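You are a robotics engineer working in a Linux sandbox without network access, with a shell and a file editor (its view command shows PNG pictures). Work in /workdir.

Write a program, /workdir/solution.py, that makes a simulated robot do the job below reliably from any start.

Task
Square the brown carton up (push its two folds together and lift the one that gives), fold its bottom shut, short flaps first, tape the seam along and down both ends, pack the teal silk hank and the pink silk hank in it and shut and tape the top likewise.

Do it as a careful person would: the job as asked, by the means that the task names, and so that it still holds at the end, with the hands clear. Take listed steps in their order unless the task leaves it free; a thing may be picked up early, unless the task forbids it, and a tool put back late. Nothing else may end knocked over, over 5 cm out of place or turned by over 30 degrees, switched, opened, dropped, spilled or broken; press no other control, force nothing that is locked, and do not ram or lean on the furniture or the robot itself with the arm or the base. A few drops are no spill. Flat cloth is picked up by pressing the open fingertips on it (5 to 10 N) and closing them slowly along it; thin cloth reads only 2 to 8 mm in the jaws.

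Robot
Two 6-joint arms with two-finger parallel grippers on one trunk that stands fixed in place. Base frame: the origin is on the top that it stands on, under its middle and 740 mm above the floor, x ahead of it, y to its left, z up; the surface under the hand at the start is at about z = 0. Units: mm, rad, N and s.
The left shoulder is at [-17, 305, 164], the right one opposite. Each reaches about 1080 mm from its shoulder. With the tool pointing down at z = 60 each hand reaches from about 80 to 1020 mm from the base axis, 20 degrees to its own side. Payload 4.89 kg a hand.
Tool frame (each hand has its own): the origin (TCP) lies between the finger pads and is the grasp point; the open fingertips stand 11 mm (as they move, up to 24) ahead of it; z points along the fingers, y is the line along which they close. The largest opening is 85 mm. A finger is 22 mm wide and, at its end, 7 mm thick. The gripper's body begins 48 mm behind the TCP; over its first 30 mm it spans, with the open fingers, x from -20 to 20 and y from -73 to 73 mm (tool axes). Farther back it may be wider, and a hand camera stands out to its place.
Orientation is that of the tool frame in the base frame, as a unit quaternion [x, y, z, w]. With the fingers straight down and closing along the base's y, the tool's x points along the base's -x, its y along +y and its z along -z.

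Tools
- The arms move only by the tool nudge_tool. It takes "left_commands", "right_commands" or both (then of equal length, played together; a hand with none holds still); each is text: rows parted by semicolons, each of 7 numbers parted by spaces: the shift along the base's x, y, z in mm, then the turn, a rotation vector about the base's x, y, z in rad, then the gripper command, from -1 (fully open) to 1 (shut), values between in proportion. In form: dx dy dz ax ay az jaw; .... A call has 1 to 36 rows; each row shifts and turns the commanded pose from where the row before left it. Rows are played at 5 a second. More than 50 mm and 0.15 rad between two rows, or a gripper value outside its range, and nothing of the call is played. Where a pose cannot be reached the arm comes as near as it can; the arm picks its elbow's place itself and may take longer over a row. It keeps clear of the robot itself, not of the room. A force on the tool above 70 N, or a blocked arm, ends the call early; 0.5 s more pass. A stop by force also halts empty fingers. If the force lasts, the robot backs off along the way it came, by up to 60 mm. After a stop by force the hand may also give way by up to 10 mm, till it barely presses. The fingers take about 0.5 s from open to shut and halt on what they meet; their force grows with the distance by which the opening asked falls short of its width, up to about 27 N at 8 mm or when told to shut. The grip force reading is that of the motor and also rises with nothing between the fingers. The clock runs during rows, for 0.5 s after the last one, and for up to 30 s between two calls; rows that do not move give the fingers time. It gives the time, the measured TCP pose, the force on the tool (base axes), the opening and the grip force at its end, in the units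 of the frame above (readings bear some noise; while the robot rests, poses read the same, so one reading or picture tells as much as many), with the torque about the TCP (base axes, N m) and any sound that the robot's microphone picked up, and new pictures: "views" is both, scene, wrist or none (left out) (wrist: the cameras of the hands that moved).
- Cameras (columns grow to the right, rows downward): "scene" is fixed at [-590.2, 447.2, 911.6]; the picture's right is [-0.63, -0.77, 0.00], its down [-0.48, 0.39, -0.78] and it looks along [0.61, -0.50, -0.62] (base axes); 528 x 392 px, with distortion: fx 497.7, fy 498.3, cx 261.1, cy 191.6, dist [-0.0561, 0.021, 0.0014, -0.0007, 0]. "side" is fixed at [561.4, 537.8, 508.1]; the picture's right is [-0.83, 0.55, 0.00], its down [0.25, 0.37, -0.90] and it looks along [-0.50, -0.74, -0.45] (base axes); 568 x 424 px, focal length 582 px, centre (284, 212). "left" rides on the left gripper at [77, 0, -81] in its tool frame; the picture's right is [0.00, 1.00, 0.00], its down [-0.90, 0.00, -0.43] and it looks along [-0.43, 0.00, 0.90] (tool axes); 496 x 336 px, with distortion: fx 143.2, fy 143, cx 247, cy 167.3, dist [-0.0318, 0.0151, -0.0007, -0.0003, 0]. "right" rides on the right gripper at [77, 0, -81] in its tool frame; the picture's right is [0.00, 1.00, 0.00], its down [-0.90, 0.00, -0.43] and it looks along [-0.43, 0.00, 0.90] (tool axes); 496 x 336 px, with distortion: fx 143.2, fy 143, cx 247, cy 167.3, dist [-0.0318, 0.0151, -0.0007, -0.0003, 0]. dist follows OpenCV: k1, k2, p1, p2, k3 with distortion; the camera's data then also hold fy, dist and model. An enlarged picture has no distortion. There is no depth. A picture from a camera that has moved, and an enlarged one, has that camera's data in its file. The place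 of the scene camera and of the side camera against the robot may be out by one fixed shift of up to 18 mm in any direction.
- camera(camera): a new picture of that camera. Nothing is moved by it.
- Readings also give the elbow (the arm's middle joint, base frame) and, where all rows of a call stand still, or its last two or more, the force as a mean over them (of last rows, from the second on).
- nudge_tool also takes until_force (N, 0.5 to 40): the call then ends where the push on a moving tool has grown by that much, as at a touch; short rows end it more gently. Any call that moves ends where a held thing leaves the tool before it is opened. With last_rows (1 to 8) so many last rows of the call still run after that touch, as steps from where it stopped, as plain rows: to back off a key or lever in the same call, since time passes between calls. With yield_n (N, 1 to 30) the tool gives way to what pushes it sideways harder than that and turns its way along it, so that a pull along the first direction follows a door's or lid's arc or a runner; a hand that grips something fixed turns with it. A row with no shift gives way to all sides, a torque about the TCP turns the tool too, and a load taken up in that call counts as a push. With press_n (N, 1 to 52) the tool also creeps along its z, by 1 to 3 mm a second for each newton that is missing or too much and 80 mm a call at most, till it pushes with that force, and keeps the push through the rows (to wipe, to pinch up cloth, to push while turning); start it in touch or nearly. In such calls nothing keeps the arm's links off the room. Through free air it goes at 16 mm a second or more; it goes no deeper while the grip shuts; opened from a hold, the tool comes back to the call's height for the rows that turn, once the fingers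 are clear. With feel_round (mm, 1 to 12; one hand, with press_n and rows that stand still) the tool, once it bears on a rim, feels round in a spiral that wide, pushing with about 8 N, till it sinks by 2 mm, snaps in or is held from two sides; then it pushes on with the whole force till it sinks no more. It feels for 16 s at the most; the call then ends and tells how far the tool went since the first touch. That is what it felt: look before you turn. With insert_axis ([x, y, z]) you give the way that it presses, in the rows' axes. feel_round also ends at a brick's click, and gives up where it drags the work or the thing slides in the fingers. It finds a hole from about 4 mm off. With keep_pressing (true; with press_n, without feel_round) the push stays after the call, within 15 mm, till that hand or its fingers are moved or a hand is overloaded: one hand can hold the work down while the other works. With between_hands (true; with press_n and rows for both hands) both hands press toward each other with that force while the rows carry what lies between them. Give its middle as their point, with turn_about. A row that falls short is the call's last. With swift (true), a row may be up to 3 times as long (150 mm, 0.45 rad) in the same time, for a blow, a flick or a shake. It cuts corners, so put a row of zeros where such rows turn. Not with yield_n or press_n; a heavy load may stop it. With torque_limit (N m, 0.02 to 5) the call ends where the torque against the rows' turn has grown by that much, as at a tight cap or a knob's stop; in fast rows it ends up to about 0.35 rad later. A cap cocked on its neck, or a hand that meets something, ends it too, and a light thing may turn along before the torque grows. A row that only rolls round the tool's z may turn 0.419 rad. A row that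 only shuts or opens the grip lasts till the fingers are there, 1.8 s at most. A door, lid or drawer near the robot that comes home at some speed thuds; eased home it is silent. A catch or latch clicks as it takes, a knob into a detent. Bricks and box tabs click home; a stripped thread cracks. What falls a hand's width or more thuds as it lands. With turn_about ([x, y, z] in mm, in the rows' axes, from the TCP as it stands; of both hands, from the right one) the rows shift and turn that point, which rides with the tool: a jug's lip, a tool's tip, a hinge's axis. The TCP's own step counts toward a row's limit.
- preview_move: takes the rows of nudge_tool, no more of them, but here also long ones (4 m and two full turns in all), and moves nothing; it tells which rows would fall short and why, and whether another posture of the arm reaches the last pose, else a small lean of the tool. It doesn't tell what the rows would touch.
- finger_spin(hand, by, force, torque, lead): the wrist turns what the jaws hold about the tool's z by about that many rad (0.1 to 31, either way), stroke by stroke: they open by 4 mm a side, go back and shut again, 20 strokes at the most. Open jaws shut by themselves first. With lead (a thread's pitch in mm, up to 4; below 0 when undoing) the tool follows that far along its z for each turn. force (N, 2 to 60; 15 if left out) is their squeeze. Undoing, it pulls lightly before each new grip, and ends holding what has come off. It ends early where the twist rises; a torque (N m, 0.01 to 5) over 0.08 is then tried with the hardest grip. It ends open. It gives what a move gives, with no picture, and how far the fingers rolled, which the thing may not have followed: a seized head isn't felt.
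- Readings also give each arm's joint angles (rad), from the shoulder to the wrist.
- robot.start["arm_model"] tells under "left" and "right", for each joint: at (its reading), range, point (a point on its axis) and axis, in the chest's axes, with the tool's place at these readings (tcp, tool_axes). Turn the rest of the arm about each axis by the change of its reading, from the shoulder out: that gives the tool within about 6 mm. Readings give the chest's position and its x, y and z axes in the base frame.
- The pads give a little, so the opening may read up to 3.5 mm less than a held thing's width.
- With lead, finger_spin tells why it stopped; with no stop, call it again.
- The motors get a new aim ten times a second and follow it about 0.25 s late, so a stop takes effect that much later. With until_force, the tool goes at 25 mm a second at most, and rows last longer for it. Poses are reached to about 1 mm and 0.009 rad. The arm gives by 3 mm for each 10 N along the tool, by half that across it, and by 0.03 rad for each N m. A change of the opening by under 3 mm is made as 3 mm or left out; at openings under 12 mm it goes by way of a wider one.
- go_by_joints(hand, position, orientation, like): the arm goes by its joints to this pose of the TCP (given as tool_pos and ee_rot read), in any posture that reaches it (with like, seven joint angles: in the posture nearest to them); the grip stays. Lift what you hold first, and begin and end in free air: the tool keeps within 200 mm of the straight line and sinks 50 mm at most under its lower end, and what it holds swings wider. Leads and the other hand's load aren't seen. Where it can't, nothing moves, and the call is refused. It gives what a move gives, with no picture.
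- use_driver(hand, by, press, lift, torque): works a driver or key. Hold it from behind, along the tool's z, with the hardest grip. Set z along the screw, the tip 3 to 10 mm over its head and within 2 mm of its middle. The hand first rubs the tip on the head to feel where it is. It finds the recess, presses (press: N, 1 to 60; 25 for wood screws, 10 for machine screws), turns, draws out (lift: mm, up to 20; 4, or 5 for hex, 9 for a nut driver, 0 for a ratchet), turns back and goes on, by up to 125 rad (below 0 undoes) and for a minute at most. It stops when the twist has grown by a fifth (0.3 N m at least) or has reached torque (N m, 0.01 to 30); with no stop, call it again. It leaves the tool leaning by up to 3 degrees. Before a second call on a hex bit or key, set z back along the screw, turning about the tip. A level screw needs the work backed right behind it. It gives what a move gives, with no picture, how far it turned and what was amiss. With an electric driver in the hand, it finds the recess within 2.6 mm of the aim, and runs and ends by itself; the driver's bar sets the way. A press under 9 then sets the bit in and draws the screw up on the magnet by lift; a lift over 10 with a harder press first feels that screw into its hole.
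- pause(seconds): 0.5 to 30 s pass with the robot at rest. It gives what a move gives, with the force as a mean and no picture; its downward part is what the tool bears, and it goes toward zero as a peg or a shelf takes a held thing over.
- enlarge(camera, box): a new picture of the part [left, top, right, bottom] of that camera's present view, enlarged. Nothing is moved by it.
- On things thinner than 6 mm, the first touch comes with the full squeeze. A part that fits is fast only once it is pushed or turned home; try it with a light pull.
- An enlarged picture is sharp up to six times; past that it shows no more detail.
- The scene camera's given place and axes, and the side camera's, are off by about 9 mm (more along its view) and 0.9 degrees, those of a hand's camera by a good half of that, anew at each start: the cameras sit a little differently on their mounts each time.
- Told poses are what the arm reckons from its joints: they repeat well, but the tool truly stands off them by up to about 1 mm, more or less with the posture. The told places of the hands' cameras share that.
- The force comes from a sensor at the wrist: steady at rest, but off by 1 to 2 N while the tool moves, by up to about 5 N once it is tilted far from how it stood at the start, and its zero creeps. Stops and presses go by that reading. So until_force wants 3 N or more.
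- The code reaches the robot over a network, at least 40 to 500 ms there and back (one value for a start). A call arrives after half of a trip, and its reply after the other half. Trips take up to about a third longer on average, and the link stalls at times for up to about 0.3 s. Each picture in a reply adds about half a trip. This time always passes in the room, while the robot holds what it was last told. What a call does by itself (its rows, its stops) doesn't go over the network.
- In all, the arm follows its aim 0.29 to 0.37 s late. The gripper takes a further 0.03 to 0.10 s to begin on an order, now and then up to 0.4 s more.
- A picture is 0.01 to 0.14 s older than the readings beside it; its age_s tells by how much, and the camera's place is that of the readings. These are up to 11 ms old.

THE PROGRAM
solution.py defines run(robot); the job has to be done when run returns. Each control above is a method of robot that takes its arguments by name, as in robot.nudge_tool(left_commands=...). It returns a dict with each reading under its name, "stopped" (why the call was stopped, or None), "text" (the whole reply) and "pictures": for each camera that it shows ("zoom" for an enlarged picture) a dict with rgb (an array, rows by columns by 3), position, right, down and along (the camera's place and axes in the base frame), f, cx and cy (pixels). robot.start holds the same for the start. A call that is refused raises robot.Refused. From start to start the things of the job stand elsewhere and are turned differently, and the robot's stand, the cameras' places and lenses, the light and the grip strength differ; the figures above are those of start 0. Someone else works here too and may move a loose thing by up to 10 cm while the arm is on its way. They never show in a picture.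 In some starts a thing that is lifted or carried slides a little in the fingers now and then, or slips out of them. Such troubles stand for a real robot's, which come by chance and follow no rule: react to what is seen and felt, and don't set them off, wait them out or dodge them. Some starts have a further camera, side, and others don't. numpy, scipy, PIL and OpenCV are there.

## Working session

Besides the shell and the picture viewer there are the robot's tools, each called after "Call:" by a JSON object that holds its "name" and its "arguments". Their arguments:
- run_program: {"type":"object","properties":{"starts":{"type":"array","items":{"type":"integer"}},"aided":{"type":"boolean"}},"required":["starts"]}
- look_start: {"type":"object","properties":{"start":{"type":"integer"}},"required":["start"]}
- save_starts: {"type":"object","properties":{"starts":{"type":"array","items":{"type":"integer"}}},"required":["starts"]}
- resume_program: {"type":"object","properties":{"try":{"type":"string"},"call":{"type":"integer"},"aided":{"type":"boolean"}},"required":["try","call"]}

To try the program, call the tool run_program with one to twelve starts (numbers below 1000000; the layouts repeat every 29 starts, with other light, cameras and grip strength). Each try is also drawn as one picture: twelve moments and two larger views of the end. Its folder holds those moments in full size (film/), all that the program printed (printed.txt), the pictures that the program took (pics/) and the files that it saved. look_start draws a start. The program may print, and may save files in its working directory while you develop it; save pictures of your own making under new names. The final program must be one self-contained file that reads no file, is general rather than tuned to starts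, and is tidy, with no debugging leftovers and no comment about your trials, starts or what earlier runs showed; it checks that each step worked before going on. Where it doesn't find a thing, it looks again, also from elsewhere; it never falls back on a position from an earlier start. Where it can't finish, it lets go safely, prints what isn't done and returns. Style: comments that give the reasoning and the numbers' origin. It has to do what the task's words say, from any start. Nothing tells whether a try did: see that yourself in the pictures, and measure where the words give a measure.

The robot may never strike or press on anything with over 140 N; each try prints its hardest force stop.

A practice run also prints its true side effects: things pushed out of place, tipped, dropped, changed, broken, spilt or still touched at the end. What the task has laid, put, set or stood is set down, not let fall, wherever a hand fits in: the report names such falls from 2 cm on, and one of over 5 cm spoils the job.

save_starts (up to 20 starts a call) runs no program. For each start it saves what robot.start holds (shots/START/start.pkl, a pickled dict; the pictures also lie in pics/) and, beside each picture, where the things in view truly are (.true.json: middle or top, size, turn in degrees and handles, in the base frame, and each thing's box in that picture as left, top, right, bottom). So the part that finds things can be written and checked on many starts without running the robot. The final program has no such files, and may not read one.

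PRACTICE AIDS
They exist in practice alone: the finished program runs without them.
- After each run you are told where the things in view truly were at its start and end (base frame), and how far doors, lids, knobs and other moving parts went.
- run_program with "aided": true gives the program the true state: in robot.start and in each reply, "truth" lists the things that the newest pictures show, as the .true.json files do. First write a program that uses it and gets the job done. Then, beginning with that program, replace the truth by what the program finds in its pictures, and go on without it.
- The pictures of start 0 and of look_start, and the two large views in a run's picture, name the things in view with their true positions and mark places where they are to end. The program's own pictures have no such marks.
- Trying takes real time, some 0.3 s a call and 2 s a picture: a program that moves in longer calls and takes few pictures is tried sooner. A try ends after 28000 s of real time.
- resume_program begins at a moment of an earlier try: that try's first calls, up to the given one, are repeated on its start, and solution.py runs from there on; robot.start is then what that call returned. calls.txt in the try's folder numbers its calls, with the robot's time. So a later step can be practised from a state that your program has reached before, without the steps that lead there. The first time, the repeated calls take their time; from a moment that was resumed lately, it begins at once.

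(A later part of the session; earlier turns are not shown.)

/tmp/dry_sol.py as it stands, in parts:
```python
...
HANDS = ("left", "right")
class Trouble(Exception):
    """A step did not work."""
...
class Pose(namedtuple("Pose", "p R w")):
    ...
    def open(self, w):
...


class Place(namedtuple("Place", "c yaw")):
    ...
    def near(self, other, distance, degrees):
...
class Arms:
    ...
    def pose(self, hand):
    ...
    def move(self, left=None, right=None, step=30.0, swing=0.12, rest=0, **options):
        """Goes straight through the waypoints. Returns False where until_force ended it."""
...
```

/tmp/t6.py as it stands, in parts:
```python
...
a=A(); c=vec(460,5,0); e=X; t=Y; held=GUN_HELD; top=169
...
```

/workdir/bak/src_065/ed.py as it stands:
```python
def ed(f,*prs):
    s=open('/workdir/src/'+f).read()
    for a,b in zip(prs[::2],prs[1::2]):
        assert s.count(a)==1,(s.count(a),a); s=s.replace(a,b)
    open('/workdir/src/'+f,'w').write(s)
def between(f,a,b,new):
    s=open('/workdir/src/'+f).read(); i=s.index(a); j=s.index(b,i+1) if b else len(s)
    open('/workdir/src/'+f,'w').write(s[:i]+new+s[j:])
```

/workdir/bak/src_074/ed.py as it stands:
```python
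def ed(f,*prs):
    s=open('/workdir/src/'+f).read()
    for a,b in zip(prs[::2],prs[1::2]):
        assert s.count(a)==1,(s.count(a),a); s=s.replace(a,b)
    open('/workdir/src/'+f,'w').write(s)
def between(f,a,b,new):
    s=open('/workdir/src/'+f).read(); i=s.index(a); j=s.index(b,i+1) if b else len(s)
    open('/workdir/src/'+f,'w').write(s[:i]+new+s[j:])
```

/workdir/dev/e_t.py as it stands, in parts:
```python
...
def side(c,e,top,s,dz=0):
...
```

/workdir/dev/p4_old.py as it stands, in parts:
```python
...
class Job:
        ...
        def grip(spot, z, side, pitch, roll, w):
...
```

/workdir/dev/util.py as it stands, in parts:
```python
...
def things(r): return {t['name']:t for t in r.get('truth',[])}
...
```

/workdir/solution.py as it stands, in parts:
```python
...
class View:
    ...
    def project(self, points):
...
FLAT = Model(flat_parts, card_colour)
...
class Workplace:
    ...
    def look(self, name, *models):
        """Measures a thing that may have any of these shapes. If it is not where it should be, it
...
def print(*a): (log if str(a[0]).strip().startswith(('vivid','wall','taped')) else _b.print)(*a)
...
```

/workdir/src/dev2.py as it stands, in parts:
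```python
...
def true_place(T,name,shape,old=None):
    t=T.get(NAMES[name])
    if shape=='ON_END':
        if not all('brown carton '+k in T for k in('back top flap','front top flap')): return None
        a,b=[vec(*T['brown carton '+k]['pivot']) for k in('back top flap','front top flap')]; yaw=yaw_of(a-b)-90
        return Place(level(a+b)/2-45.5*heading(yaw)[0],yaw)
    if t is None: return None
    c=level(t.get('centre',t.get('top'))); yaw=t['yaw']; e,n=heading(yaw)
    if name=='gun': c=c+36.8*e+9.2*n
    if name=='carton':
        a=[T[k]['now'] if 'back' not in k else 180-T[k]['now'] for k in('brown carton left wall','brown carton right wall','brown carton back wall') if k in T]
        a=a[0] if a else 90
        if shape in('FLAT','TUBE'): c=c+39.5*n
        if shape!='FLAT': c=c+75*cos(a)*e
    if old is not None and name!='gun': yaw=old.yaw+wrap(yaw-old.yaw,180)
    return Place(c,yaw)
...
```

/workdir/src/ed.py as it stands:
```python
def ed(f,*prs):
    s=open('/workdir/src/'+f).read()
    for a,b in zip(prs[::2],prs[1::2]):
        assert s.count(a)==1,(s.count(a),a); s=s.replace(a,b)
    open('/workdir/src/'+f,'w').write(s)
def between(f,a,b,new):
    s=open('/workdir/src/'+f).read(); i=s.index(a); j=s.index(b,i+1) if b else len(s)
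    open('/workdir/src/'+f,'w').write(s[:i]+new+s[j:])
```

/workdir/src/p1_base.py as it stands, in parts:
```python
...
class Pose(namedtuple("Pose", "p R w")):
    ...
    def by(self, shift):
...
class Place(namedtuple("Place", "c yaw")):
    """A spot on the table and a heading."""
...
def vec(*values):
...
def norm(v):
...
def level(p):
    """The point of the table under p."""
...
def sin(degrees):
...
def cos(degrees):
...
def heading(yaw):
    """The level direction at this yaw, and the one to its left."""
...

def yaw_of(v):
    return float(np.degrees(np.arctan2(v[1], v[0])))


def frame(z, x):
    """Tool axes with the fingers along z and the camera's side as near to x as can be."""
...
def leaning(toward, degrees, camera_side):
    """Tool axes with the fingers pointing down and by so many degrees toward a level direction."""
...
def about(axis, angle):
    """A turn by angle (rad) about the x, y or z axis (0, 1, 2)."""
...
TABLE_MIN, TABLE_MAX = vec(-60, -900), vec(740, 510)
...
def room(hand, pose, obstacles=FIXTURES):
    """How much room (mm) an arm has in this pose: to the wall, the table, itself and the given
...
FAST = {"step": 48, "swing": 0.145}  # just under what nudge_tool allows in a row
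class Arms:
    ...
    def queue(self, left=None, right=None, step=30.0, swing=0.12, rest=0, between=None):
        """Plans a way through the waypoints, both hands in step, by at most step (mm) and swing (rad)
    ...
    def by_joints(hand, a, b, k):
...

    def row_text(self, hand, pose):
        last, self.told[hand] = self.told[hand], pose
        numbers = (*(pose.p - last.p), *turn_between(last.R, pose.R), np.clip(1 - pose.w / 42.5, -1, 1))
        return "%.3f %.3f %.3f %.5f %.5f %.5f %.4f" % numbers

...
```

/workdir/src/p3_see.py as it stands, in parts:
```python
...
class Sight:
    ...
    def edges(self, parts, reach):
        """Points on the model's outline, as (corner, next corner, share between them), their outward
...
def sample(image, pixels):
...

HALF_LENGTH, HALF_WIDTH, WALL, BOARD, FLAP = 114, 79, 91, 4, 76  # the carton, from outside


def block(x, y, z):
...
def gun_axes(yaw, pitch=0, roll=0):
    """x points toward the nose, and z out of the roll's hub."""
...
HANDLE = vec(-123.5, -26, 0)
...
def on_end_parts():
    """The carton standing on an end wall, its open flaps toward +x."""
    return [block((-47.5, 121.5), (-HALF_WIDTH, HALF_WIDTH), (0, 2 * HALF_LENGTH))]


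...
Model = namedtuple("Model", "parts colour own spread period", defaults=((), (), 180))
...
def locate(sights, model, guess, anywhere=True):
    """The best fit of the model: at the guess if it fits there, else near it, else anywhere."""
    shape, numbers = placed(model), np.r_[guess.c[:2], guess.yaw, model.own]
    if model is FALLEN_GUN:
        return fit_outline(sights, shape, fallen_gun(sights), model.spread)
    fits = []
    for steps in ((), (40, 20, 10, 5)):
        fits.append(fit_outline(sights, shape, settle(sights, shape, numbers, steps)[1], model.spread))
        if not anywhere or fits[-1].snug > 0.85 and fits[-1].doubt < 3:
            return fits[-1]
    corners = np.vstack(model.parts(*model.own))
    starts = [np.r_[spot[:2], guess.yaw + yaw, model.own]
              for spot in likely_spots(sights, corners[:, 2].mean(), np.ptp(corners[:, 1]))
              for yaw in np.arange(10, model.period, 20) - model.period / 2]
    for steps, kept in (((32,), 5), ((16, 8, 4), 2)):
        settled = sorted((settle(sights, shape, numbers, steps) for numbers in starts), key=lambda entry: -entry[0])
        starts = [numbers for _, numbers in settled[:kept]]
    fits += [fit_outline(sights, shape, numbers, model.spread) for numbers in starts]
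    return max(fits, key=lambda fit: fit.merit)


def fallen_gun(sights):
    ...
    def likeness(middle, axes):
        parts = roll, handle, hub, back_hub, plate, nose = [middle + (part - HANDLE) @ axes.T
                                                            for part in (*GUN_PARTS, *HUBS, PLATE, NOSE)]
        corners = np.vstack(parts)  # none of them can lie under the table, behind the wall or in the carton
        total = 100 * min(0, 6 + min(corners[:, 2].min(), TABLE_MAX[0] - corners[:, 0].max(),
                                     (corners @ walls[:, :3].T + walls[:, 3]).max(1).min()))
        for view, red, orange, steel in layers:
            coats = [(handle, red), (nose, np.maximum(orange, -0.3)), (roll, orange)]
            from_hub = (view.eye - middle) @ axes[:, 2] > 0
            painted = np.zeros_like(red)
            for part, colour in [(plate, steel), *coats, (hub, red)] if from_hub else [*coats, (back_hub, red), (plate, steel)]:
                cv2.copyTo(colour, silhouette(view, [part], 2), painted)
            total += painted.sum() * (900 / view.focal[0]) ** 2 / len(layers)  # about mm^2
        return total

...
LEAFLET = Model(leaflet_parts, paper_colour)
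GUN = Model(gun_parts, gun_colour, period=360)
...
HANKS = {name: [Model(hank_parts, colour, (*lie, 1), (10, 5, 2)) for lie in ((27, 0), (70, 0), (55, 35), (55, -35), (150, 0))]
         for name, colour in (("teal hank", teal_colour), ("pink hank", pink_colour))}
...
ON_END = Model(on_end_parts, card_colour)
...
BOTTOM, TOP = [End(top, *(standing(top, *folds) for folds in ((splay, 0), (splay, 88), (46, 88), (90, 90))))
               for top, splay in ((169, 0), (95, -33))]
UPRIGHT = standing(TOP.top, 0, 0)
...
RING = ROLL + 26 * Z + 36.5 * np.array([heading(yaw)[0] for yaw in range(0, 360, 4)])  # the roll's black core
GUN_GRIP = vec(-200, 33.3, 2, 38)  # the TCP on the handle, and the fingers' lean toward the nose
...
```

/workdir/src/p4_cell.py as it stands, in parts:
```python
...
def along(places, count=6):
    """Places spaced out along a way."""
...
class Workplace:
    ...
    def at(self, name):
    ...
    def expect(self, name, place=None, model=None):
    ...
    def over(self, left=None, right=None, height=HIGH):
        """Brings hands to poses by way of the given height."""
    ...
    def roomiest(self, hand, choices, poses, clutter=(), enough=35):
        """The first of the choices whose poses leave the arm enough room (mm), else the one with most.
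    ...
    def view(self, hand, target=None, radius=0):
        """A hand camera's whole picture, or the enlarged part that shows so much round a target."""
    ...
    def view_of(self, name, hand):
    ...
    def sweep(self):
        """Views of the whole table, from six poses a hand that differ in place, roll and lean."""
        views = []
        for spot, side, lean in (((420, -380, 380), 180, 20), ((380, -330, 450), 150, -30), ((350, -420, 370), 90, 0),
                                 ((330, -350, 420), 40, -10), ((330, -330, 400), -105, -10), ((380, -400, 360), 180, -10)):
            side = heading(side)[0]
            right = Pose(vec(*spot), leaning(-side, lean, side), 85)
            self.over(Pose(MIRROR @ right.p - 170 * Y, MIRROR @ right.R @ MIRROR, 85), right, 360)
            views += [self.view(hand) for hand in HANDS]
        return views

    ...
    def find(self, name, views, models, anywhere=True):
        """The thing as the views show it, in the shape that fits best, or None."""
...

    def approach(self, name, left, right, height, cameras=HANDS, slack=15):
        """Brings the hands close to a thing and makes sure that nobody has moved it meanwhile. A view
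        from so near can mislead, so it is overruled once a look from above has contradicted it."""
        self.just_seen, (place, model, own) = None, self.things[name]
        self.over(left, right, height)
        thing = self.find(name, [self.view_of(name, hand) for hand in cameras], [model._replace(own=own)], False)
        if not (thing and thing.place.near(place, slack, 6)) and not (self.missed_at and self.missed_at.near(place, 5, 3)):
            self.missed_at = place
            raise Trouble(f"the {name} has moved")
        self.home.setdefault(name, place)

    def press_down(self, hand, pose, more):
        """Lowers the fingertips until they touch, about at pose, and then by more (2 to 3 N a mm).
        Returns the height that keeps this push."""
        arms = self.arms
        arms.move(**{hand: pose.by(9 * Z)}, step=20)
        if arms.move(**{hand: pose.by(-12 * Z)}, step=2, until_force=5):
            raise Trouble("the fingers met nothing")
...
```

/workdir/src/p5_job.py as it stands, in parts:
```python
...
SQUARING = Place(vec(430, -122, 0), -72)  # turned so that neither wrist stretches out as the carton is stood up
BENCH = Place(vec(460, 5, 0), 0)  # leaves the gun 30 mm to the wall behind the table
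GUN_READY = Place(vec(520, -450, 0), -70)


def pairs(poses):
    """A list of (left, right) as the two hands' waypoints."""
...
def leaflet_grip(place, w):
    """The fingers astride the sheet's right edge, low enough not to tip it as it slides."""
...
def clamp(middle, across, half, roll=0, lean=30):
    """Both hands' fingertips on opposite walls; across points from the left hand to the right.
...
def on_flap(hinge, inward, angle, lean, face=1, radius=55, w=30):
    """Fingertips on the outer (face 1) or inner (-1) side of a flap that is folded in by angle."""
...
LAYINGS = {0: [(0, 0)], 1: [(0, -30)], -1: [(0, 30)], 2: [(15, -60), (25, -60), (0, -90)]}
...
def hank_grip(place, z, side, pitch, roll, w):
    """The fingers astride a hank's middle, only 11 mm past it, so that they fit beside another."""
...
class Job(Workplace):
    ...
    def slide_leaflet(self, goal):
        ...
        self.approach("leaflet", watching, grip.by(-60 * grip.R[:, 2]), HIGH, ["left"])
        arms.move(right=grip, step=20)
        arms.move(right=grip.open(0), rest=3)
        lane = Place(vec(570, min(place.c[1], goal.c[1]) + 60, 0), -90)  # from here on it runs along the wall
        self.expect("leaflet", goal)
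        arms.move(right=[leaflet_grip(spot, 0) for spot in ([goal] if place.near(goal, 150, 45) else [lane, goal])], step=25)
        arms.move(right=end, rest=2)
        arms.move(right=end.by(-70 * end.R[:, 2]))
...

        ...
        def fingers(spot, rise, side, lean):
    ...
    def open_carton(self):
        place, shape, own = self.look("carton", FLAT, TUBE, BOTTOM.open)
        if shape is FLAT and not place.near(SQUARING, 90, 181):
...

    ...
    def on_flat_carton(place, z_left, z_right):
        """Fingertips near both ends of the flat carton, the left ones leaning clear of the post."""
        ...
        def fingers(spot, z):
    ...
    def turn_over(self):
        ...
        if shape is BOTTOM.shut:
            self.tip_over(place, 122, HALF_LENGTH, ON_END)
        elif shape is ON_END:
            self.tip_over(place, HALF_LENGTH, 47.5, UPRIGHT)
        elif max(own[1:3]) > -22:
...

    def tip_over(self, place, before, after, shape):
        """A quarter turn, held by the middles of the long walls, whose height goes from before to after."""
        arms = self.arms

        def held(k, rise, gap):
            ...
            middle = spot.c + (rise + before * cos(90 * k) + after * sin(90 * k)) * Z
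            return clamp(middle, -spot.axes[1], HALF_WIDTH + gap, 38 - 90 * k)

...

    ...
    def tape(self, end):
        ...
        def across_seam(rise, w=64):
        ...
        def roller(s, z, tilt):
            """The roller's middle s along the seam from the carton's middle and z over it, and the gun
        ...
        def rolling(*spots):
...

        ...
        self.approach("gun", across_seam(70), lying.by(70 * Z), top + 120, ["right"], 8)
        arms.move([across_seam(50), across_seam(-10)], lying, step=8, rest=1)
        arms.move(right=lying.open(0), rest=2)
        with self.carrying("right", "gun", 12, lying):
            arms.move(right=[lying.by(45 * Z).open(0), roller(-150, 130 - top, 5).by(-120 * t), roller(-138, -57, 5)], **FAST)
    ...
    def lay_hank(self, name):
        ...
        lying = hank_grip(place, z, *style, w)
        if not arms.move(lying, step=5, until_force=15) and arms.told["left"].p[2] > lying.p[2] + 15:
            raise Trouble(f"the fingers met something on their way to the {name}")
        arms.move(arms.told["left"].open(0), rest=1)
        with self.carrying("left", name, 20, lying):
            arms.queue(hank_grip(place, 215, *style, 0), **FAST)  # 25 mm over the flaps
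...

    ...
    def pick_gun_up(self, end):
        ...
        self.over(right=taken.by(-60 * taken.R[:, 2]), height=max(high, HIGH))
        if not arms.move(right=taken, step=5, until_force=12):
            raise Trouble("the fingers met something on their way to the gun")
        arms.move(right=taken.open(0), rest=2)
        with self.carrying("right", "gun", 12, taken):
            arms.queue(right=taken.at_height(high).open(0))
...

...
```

View /tmp/m.png

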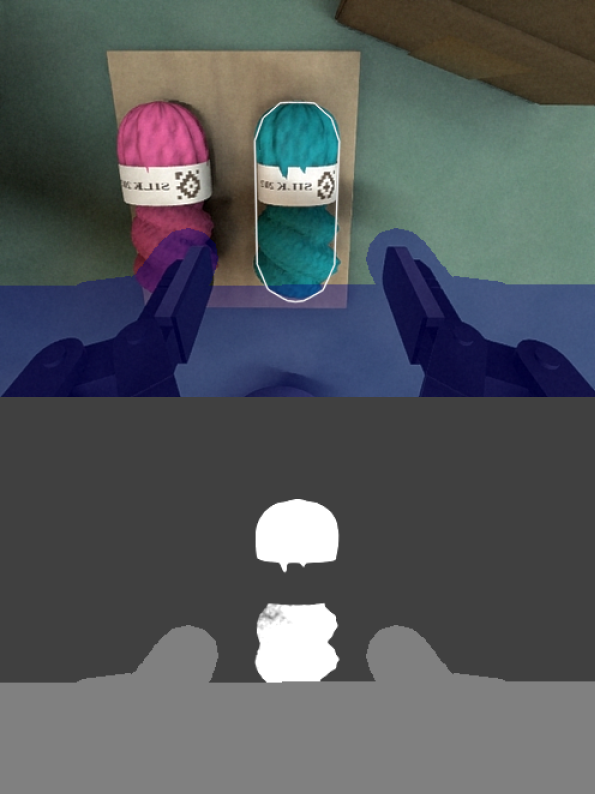

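```bash
cd /workdir/src; python3 - <<'E'
from ed import *
ed('p3_see.py','''    """The carton standing on an end wall, its open flaps toward +x."""
    return [block((-47.5, 121.5),''','''    """The carton standing on an end wall, about its centre of mass, with its open flaps toward +x."""
    return [block((-BALANCE, 169 - BALANCE),''','''# the carton, from outside
''','''# the carton, from outside
BALANCE = 60  # how far its centre of mass lies from its shut bottom, by the areas of walls and flaps
''')
ed('p5_job.py','self.tip_over(place, 122, HALF_LENGTH, ON_END)','self.tip_over(place, BOTTOM.top - BALANCE, HALF_LENGTH, ON_END)','HALF_LENGTH, 47.5, UPRIGHT','HALF_LENGTH, BALANCE, UPRIGHT',
'''"""A quarter turn, held by the middles of the long walls, whose height goes from before to after."""''','''"""A quarter turn about the centre of mass, whose height goes from before to after. Rolling from
        40 to -50 degrees, the wrists begin 30 mm off the leaflet and end 12 mm higher than the hanks."""''','38 - 90 * k','40 - 90 * k',
'''        arms.move([across_seam(50), across_seam(-10)], lying, step=8, rest=1)
        arms.move(right=lying.open(0), rest=2)
''','''        arms.move([across_seam(50), across_seam(-10)], step=8, rest=1)
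        self.reach_for("gun", "right", lying)
''','''        if not arms.move(lying, step=5, until_force=15) and arms.told["left"].p[2] > lying.p[2] + 15:
            raise Trouble(f"the fingers met something on their way to the {name}")
        arms.move(arms.told["left"].open(0), rest=1)
''','''        self.reach_for(name, "left", lying, 15)
''','''        if not arms.move(right=taken, step=5, until_force=12):
            raise Trouble("the fingers met something on their way to the gun")
        arms.move(right=taken.open(0), rest=2)
''','''        self.reach_for("gun", "right", taken)
''','''        arms.move(right=grip, step=20)
        arms.move(right=grip.open(0), rest=3)
''','''        arms.move(right=grip, step=10)
        self.confirm("leaflet", ["left"], 20)  # the sheet is too thin to be felt in the jaws
        arms.move(right=grip.open(0), rest=3)
''')
between('p4_cell.py','    def approach(','    def press_down','''    def confirm(self, name, cameras, slack):
        """Makes sure that nobody has moved a thing since it was measured. A view from so near can
        mislead, so it is overruled once a look from above has contradicted it."""
        place, model, own = self.things[name]
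        thing = self.find(name, [self.view_of(name, hand) for hand in cameras], [model._replace(own=own)], False)
        if not (thing and thing.place.near(place, slack, 6)) and not (self.missed_at and self.missed_at.near(place, 5, 3)):
            self.missed_at = place
            raise Trouble(f"the {name} has moved")

    # ---- Going for a thing

    def approach(self, name, left, right, height, cameras=HANDS, slack=15):
        self.just_seen = None
        self.over(left, right, height)
        self.confirm(name, cameras, slack)
        self.home.setdefault(name, self.at(name))

    def reach_for(self, name, hand, pose, slack=0):
        """Feels its way to within slack of a grip, and shuts the fingers."""
        arms = self.arms
        if not arms.move(**{hand: pose}, step=5, until_force=13) and arms.told[hand].p[2] > pose.p[2] + slack:
            raise Trouble(f"the fingers met something on their way to the {name}")
        arms.move(**{hand: arms.told[hand].open(0)}, rest=2)

''')
ed('dev2.py','-45.5*heading','-33*heading')
E
./mk; ./drall 2>&1 | tail -8 | cut -c1-200; ./mk; grep -n "WALL" p*.py | head
```

```text
24 !! [two_views, go_and_see, over] {rightpost: (6, ([ 222., -545.,  371.]))}
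p3_see.py:230:HALF_LENGTH, HALF_WIDTH, WALL, BOARD, FLAP = 114, 79, 91, 4, 76  # the carton, from outside
```

```bash
cd /workdir/src; python3 - <<'E'
from ed import *
ed('p3_see.py','HALF_WIDTH, WALL, BOARD, FLAP = 114, 79, 91, 4, 76','HALF_WIDTH, BOARD, FLAP = 114, 79, 4, 76')
E
./fin; python3 - <<'E'
import ast,re,collections
s=open('/workdir/solution.py').read(); t=ast.parse(s)
names=collections.Counter(re.findall(r'[A-Za-z_]\w*',s))
for n in ast.walk(t):
    if isinstance(n,(ast.FunctionDef,ast.ClassDef)) and names[n.name]<2: print('unused',n.name)
    if isinstance(n,ast.Name) and isinstance(n.ctx,ast.Store) and names[n.id]<2: print('unused var',n.id,n.lineno)
    if isinstance(n,ast.FunctionDef):
        st={x.id for x in ast.walk(n) if isinstance(x,ast.Name) and isinstance(x.ctx,ast.Store)}|{a.arg for a in n.args.args}; ld={x.id for x in ast.walk(n) if isinstance(x,ast.Name) and isinstance(x.ctx,ast.Load)}
        if st-ld-{'_','self'}: print(n.name,st-ld)
print([ (i+1,len(l)) for i,l in enumerate(s.split('\n')) if len(l)>125])
E
python3 -m pyflakes ../solution.py
```

```text
1869 ../solution.py
unused yaw_of
unused run
straight {'hand'}
open_carton {'own'}
[(690, 126), (855, 128), (899, 126), (940, 138), (1311, 127), (1353, 127), (1354, 126), (1535, 128), (1654, 126), (1674, 130), (1722, 126), (1723, 130), (1725, 132), (1799, 127)]
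python3.13: No module named pyflakes
```

```bash
cd /workdir/src; python3 - <<'E'
from ed import *
ed('p1_base.py','''def yaw_of(v):
    return float(np.degrees(np.arctan2(v[1], v[0])))


''','')
s=open('dev2.py').read(); open('dev2.py','w').write('def yaw_of(v): return float(np.degrees(np.arctan2(v[1], v[0])))\n'+s)
ed('p5_job.py','''place, shape, own = self.look("carton", FLAT''','''place, shape, _ = self.look("carton", FLAT''')
E
./fin; awk 'length>121 {print NR": "$0}' ../solution.py
```

```text
1865 ../solution.py
331:             commands = {hand + "_commands": "; ".join(self.row_text(hand, row.get(hand, self.told[hand])) for row in part)
686:     offsets = np.concatenate([sight.edges(parts, max(3, 6 * sight.view.focal[0] / norm(parts[0].mean(0) - sight.view.eye)))[2]
696:     return np.stack(np.meshgrid(*[np.arange(low, high, 8.0) for low, high in zip(TABLE_MIN, TABLE_MAX)], heights), axis=-1)
774:     for inward, hinge, half, fold in ((-Y, vec(0, 77, top - 2), 108, long_left), (Y, vec(0, -77, top - 2), 108, long_right),
775:                                       (X, vec(-112, 0, top - 6), 73, short_near), (-X, vec(112, 0, top - 6), 73, short_far)):
776:         axes = np.array([sin(fold) * inward + cos(fold) * Z, (inward[1], inward[0], 0), sin(fold) * Z - cos(fold) * inward])
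792:     return lambda numbers: [part @ about(2, np.radians(numbers[2])).T + level(numbers) for part in model.parts(*numbers[3:])]
851:             for part, colour in [(plate, steel), *coats, (hub, red)] if from_hub else [*coats, (back_hub, red), (plate, steel)]:
880:         poses += [(points[spot], gun_axes(yaws[way], pitch + end, roll)) for end in (0, 180) for roll in range(0, 360, 30)]
895: HANKS = {name: [Model(hank_parts, colour, (*lie, 1), (10, 5, 2)) for lie in ((27, 0), (70, 0), (55, 35), (55, -35), (150, 0))]
928:         return -sample(image, view.project(view.pose.p + (RING - grip[:3]) @ leaning(X, grip[3], X) @ view.pose.R.T)).mean()
936:             fit = minimize(lightness, grip, image, "Nelder-Mead", tol=0.02, bounds=GUN_GRIP[:, None] + np.outer((35, 8, 25, 30), (-1, 1)),
1011:             if min(room(hand, arms.by_joints(hand, risen[hand], above[hand], k)) for k in (0.2, 0.35, 0.5, 0.65, 0.8)) < 0:
1096:                                  ((330, -350, 420), 40, -10), ((330, -330, 400), -105, -10), ((380, -400, 360), 180, -10)):
1171:         if not (thing and thing.place.near(place, slack, 6)) and not (self.missed_at and self.missed_at.near(place, 5, 3)):
1307:         for name, model in (*((name, HANKS[name][0]) for name in HANKS), ("leaflet", LEAFLET), ("gun", GUN), ("carton", FLAT)):
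1329:         arms.move(right=[leaflet_grip(spot, 0) for spot in ([goal] if place.near(goal, 150, 45) else [lane, goal])], step=25)
1349:         style = self.roomiest("right", [(side, lean) for lean in (0, 12, -12, 24, -24, 35, -35) for side in range(0, 360, 15)],
1350:                               lambda style: [fingers(place, 150, *style)] + [fingers(spot, 0, *style) for spot in along(way)])
1423:         self.arms.move(*pairs(self.on_flat_carton(spot, *heights) for spot in along([place, SQUARING], 12)), step=12, rest=1)
1487:             return clamp(spot.c - nearer * spot.axes[0] + (z + rise) * Z, heading(spot.yaw + side)[0], half + gap, lean=lean)
1531:             return [on_flap(place.c - (77 + away) * inward + (end.top - 2 + rise) * Z, inward, angle, 28) for inward in (-t, t)]
1650:             arms.move(right=[lying.by(45 * Z).open(0), roller(-150, 130 - top, 5).by(-120 * t), roller(-138, -57, 5)], **FAST)
1668:             arms.queue(right=roller(s + 1.5, -57, 36), swing=0.07, rest=1)  # righting the gun brings the blade onto the tape
1670:             arms.queue(right=rolling((136, -57, 36), (136, 30, 25)) + [roller(60, 40, 20).by(-100 * t), lying.by(60 * Z)], **FAST)
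1718:         styles = [(side, pitch, roll) for roll in (0, 12, -12, 24, -24, 35, -35) for pitch in (10, 18, 3) for side in (1, -1)]
1719:         style = self.roomiest("left", styles, lambda style: [hank_grip(place, z + rise, *style, w) for rise in (0, 50, 100, 210)],
1721:         side = self.roomiest("left", (1, -1), lambda side: [hank_grip(goal, height, side, style[1], 0, 48) for height in (27, 240)])
1795:             ways = [(GUN_READY.yaw + yaw, *tilt) for tilt in LAYINGS[grip[0]] for yaw in sorted(range(-180, 180, 20), key=abs)]
```

```bash
cd /workdir/src; python3 - <<'E'
from ed import *
ed('p1_base.py','''            commands = {hand + "_commands": "; ".join(self.row_text(hand, row.get(hand, self.told[hand])) for row in part)
''','''            commands = {hand + "_commands": "; ".join(self.row_text(hand, row) for row in part)
''','''    def row_text(self, hand, pose):
        last, self.told[hand] = self.told[hand], pose
''','''    def row_text(self, hand, row):
        last = self.told[hand]
        pose = self.told[hand] = row.get(hand, last)
''')
ed('p3_see.py','''    offsets = np.concatenate([sight.edges(parts, max(3, 6 * sight.view.focal[0] / norm(parts[0].mean(0) - sight.view.eye)))[2]
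                              for sight in sights])
''','''    scales = [sight.view.focal[0] / norm(parts[0].mean(0) - sight.view.eye) for sight in sights]  # pixels a mm
    offsets = np.concatenate([sight.edges(parts, max(3, 6 * scale))[2] for sight, scale in zip(sights, scales)])
''','''    return np.stack(np.meshgrid(*[np.arange(low, high, 8.0) for low, high in zip(TABLE_MIN, TABLE_MAX)], heights), axis=-1)
''','''    xs, ys = (np.arange(low, high, 8.0) for low, high in zip(TABLE_MIN, TABLE_MAX))
    return np.stack(np.meshgrid(xs, ys, heights), axis=-1)
''','''    for inward, hinge, half, fold in ((-Y, vec(0, 77, top - 2), 108, long_left), (Y, vec(0, -77, top - 2), 108, long_right),
                                      (X, vec(-112, 0, top - 6), 73, short_near), (-X, vec(112, 0, top - 6), 73, short_far)):
        axes = np.array([sin(fold) * inward + cos(fold) * Z, (inward[1], inward[0], 0), sin(fold) * Z - cos(fold) * inward])
''','''    for inward, hinge, half, fold in ((-Y, vec(0, 77, top - 2), 108, long_left),
                                      (Y, vec(0, -77, top - 2), 108, long_right),
                                      (X, vec(-112, 0, top - 6), 73, short_near),
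                                      (-X, vec(112, 0, top - 6), 73, short_far)):
        axes = np.array([sin(fold) * inward + cos(fold) * Z, inward[[1, 0, 2]], sin(fold) * Z - cos(fold) * inward])
''','''    return lambda numbers: [part @ about(2, np.radians(numbers[2])).T + level(numbers) for part in model.parts(*numbers[3:])]
''','''    """The model's parts as a function of x, y, yaw and its own numbers."""
    return lambda numbers: [part @ about(2, np.radians(numbers[2])).T + level(numbers)
                            for part in model.parts(*numbers[3:])]
''','''            from_hub = (view.eye - middle) @ axes[:, 2] > 0
            painted = np.zeros_like(red)
            for part, colour in [(plate, steel), *coats, (hub, red)] if from_hub else [*coats, (back_hub, red), (plate, steel)]:
''','''            if (view.eye - middle) @ axes[:, 2] > 0:
                coats = [(plate, steel), *coats, (hub, red)]
            else:
                coats += [(back_hub, red), (plate, steel)]
            painted = np.zeros_like(red)
            for part, colour in coats:
''','''        poses += [(points[spot], gun_axes(yaws[way], pitch + end, roll)) for end in (0, 180) for roll in range(0, 360, 30)]
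''','''        poses += [(points[spot], gun_axes(yaws[way], pitch + end, roll))
                  for end in (0, 180) for roll in range(0, 360, 30)]
''','''HANKS = {name: [Model(hank_parts, colour, (*lie, 1), (10, 5, 2)) for lie in ((27, 0), (70, 0), (55, 35), (55, -35), (150, 0))]
''','''HANKS = {name: [Model(hank_parts, colour, (height, pitch, 1), (10, 5, 2))
                for height, pitch in ((27, 0), (70, 0), (55, 35), (55, -35), (150, 0))]
''','''        return -sample(image, view.project(view.pose.p + (RING - grip[:3]) @ leaning(X, grip[3], X) @ view.pose.R.T)).mean()
''','''        ring = view.pose.p + (RING - grip[:3]) @ leaning(X, grip[3], X) @ view.pose.R.T
        return -sample(image, view.project(ring)).mean()
''','''    fits = []
    for grip in sorted(starts''','''    fits, bounds = [], GUN_GRIP[:, None] + np.outer((35, 8, 25, 30), (-1, 1))
    for grip in sorted(starts''','bounds=GUN_GRIP[:, None] + np.outer((35, 8, 25, 30), (-1, 1)),','bounds=bounds,')
ed('p4_cell.py','''            if min(room(hand, arms.by_joints(hand, risen[hand], above[hand], k)) for k in (0.2, 0.35, 0.5, 0.65, 0.8)) < 0:
''','''            way = [arms.by_joints(hand, risen[hand], above[hand], k) for k in np.linspace(0.2, 0.8, 5)]
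            if min(room(hand, pose) for pose in way) < 0:
''','''(((420, -380, 380), 180, 20), ((380, -330, 450), 150, -30), ((350, -420, 370), 90, 0),
                                 ((330, -350, 420), 40, -10), ((330, -330, 400), -105, -10), ((380, -400, 360), 180, -10)):''','''(((420, -380, 380), 180, 20), ((380, -330, 450), 150, -30),
                                 ((350, -420, 370), 90, 0), ((330, -350, 420), 40, -10),
                                 ((330, -330, 400), -105, -10), ((380, -400, 360), 180, -10)):''',
'''        if not (thing and thing.place.near(place, slack, 6)) and not (self.missed_at and self.missed_at.near(place, 5, 3)):
''','''        overruled = self.missed_at and self.missed_at.near(place, 5, 3)
        if not overruled and not (thing and thing.place.near(place, slack, 6)):
''')
ed('p5_job.py','''        for name, model in (*((name, HANKS[name][0]) for name in HANKS), ("leaflet", LEAFLET), ("gun", GUN), ("carton", FLAT)):
''','''        models = {name: HANKS[name][0] for name in HANKS} | {"leaflet": LEAFLET, "gun": GUN, "carton": FLAT}
        for name, model in models.items():
''','''        self.expect("leaflet", goal)
        arms.move(right=[leaflet_grip(spot, 0) for spot in ([goal] if place.near(goal, 150, 45) else [lane, goal])], step=25)
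''','''        way = [goal] if place.near(goal, 150, 45) else [lane, goal]
        self.expect("leaflet", goal)
        arms.move(right=[leaflet_grip(spot, 0) for spot in way], step=25)
''','''        style = self.roomiest("right", [(side, lean) for lean in (0, 12, -12, 24, -24, 35, -35) for side in range(0, 360, 15)],
                              lambda style: [fingers(place, 150, *style)] + [fingers(spot, 0, *style) for spot in along(way)])
''','''        stations = [(place, 150)] + [(spot, 0) for spot in along(way)]
        style = self.roomiest("right", [(side, lean) for lean in LEANS for side in range(0, 360, 15)],
                              lambda style: [fingers(*station, *style) for station in stations])
''','''GUN_READY = Place(vec(520, -450, 0), -70)
''','''GUN_READY = Place(vec(520, -450, 0), -70)  # its handle points to where the right hand can take it from above
LEANS = (0, 12, -12, 24, -24, 35, -35)  # tried in this order, where an upright hand has no room
''','''        self.arms.move(*pairs(self.on_flat_carton(spot, *heights) for spot in along([place, SQUARING], 12)), step=12, rest=1)
''','''        way = along([place, SQUARING], 12)
        self.arms.move(*pairs(self.on_flat_carton(spot, *heights) for spot in way), step=12, rest=1)
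''','''            return clamp(spot.c - nearer * spot.axes[0] + (z + rise) * Z, heading(spot.yaw + side)[0], half + gap, lean=lean)
''','''            middle = spot.c - nearer * spot.axes[0] + (z + rise) * Z
            return clamp(middle, heading(spot.yaw + side)[0], half + gap, lean=lean)
''','''            return [on_flap(place.c - (77 + away) * inward + (end.top - 2 + rise) * Z, inward, angle, 28) for inward in (-t, t)]
''','''            return [on_flap(place.c - (77 + away) * inward + (end.top - 2 + rise) * Z, inward, angle, 28)
                    for inward in (-t, t)]
''','''            arms.move(right=[lying.by(45 * Z).open(0), roller(-150, 130 - top, 5).by(-120 * t), roller(-138, -57, 5)], **FAST)
''','''            arms.queue(right=[lying.by(45 * Z).open(0), roller(-150, 130 - top, 5).by(-120 * t)], **FAST)
            arms.move(right=roller(-138, -57, 5), **FAST)
''','''            arms.queue(right=roller(s + 1.5, -57, 36), swing=0.07, rest=1)  # righting the gun brings the blade onto the tape
''','''            # Righting the gun brings its blade onto the tape.
            arms.queue(right=roller(s + 1.5, -57, 36), swing=0.07, rest=1)
''','''            arms.queue(right=rolling((136, -57, 36), (136, 30, 25)) + [roller(60, 40, 20).by(-100 * t), lying.by(60 * Z)], **FAST)
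''','''            arms.queue(right=rolling((136, -57, 36), (136, 30, 25)), **FAST)
            arms.queue(right=[roller(60, 40, 20).by(-100 * t), lying.by(60 * Z)], **FAST)
''','''for roll in (0, 12, -12, 24, -24, 35, -35) for pitch''','for roll in LEANS for pitch','''        style = self.roomiest("left", styles, lambda style: [hank_grip(place, z + rise, *style, w) for rise in (0, 50, 100, 210)],
''','''        style = self.roomiest("left", styles,
                              lambda style: [hank_grip(place, z + rise, *style, w) for rise in (0, 50, 100, 210)],
''','''        side = self.roomiest("left", (1, -1), lambda side: [hank''','''        side = self.roomiest("left", (1, -1),
                             lambda side: [hank''')
E
./drall | tail -3 | cut -c1-200; ./fin; awk 'length>120 {print NR": "$0}' ../solution.py; grep -n "print" ../solution.py
```

```text
Still running in the background as job /tmp/bash_jobs.1000/474d9184f33f (pid 13655).
```

```bash
cat /tmp/bash_jobs.1000/474d9184f33f/std*; cd /workdir/src; cat drall dr; sed -n '/^def run/,$p' ../solution.py | tail -5
```

```text
9 /workdir/solution.py:456: RuntimeWarning: invalid value encountered in divide
9 miss = cross @ base / np.sqrt((plane_a ** 2).sum(1) + (plane_b ** 2).sum(1))
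9 Could not find the things: the teal hank is nowhere to be seen. Not done: find the things, move the leaflet aside, square the carton up, fold the bottom shut, tape the bottom, turn the carton over, 
1892 ../solution.py
221:     """The least distance between rods and convex solids, given by their faces; near an edge it errs on the safe side."""
893:     (x, y, height), (yaw, pitch, roll) = middle - axes @ HANDLE, Rotation.from_matrix(axes).as_euler("ZYX", degrees=True)
1576:         self.arms.move(*[self.arms.told[hand].by(45 * inward + 60 * Z) for hand, inward in zip(HANDS, (-t, t))], step=15)
1822:             ways = [(GUN_READY.yaw + yaw, *tilt) for tilt in LAYINGS[grip[0]] for yaw in sorted(range(-180, 180, 20), key=abs)]
1868:                print(f"Could not {what}: {trouble}. Not done:", ", ".join(entry[0] for entry in steps[number:]))
1890:        print("Not done: put the leaflet back, as the unfinished carton is in its way.")
#!/bin/bash
cd /workdir/src; seq 0 28 | OMP_NUM_THREADS=1 xargs -P2 -I{} sh -c "./dr {} | grep -vE '^[0-9]+:|taped|^END|dry done|square.*rightself.: .[4-9]' | sed \"s/^ */{} /; s/'//g; s/array//g; s/wrapped, //\" | head -4" | head -30
#!/bin/bash
cd /workdir/src; timeout -s INT 90 python3 dry.py "$@" 2>&1| grep -v '^ *$' | cut -c1-220; echo dry done
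                    ("put the leaflet back", job.slide_leaflet, job.home["leaflet"]))
    elif "leaflet" in job.home:
        print("Not done: put the leaflet back, as the unfinished carton is in its way.")
    with suppress(Trouble):
        job.over(**REST)
```

```bash
cd /workdir/src; python3 - <<'E'
from ed import *
ed('p1_base.py','given by their faces; near an edge it errs on the safe side.','given by their faces; near an edge it reads too small.')
ed('p3_see.py','''    (x, y, height), (yaw, pitch, roll) = middle - axes @ HANDLE, Rotation.from_matrix(axes).as_euler("ZYX", degrees=True)
''','''    x, y, height = middle - axes @ HANDLE
    yaw, pitch, roll = Rotation.from_matrix(axes).as_euler("ZYX", degrees=True)
''')
ed('p5_job.py','''        self.arms.move(*[self.arms.told[hand].by(45 * inward + 60 * Z) for hand, inward in zip(HANDS, (-t, t))], step=15)
''','''        left, right = map(self.arms.told.get, HANDS)
        self.arms.move(left.by(60 * Z - 45 * t), right.by(60 * Z + 45 * t), step=15)
''','''            ways = [(GUN_READY.yaw + yaw, *tilt) for tilt in LAYINGS[grip[0]] for yaw in sorted(range(-180, 180, 20), key=abs)]
''','''            yaws = sorted(range(-180, 180, 20), key=abs)
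            ways = [(GUN_READY.yaw + yaw, *tilt) for tilt in LAYINGS[grip[0]] for yaw in yaws]
''')
E
./mk; ./drall | tail -3 | cut -c1-200; ./fin; cp -r . ../bak/src_080
```

```text
24 !! [two_views, go_and_see, over] {rightpost: (6, ([ 222., -545.,  371.]))}
1895 ../solution.py
```

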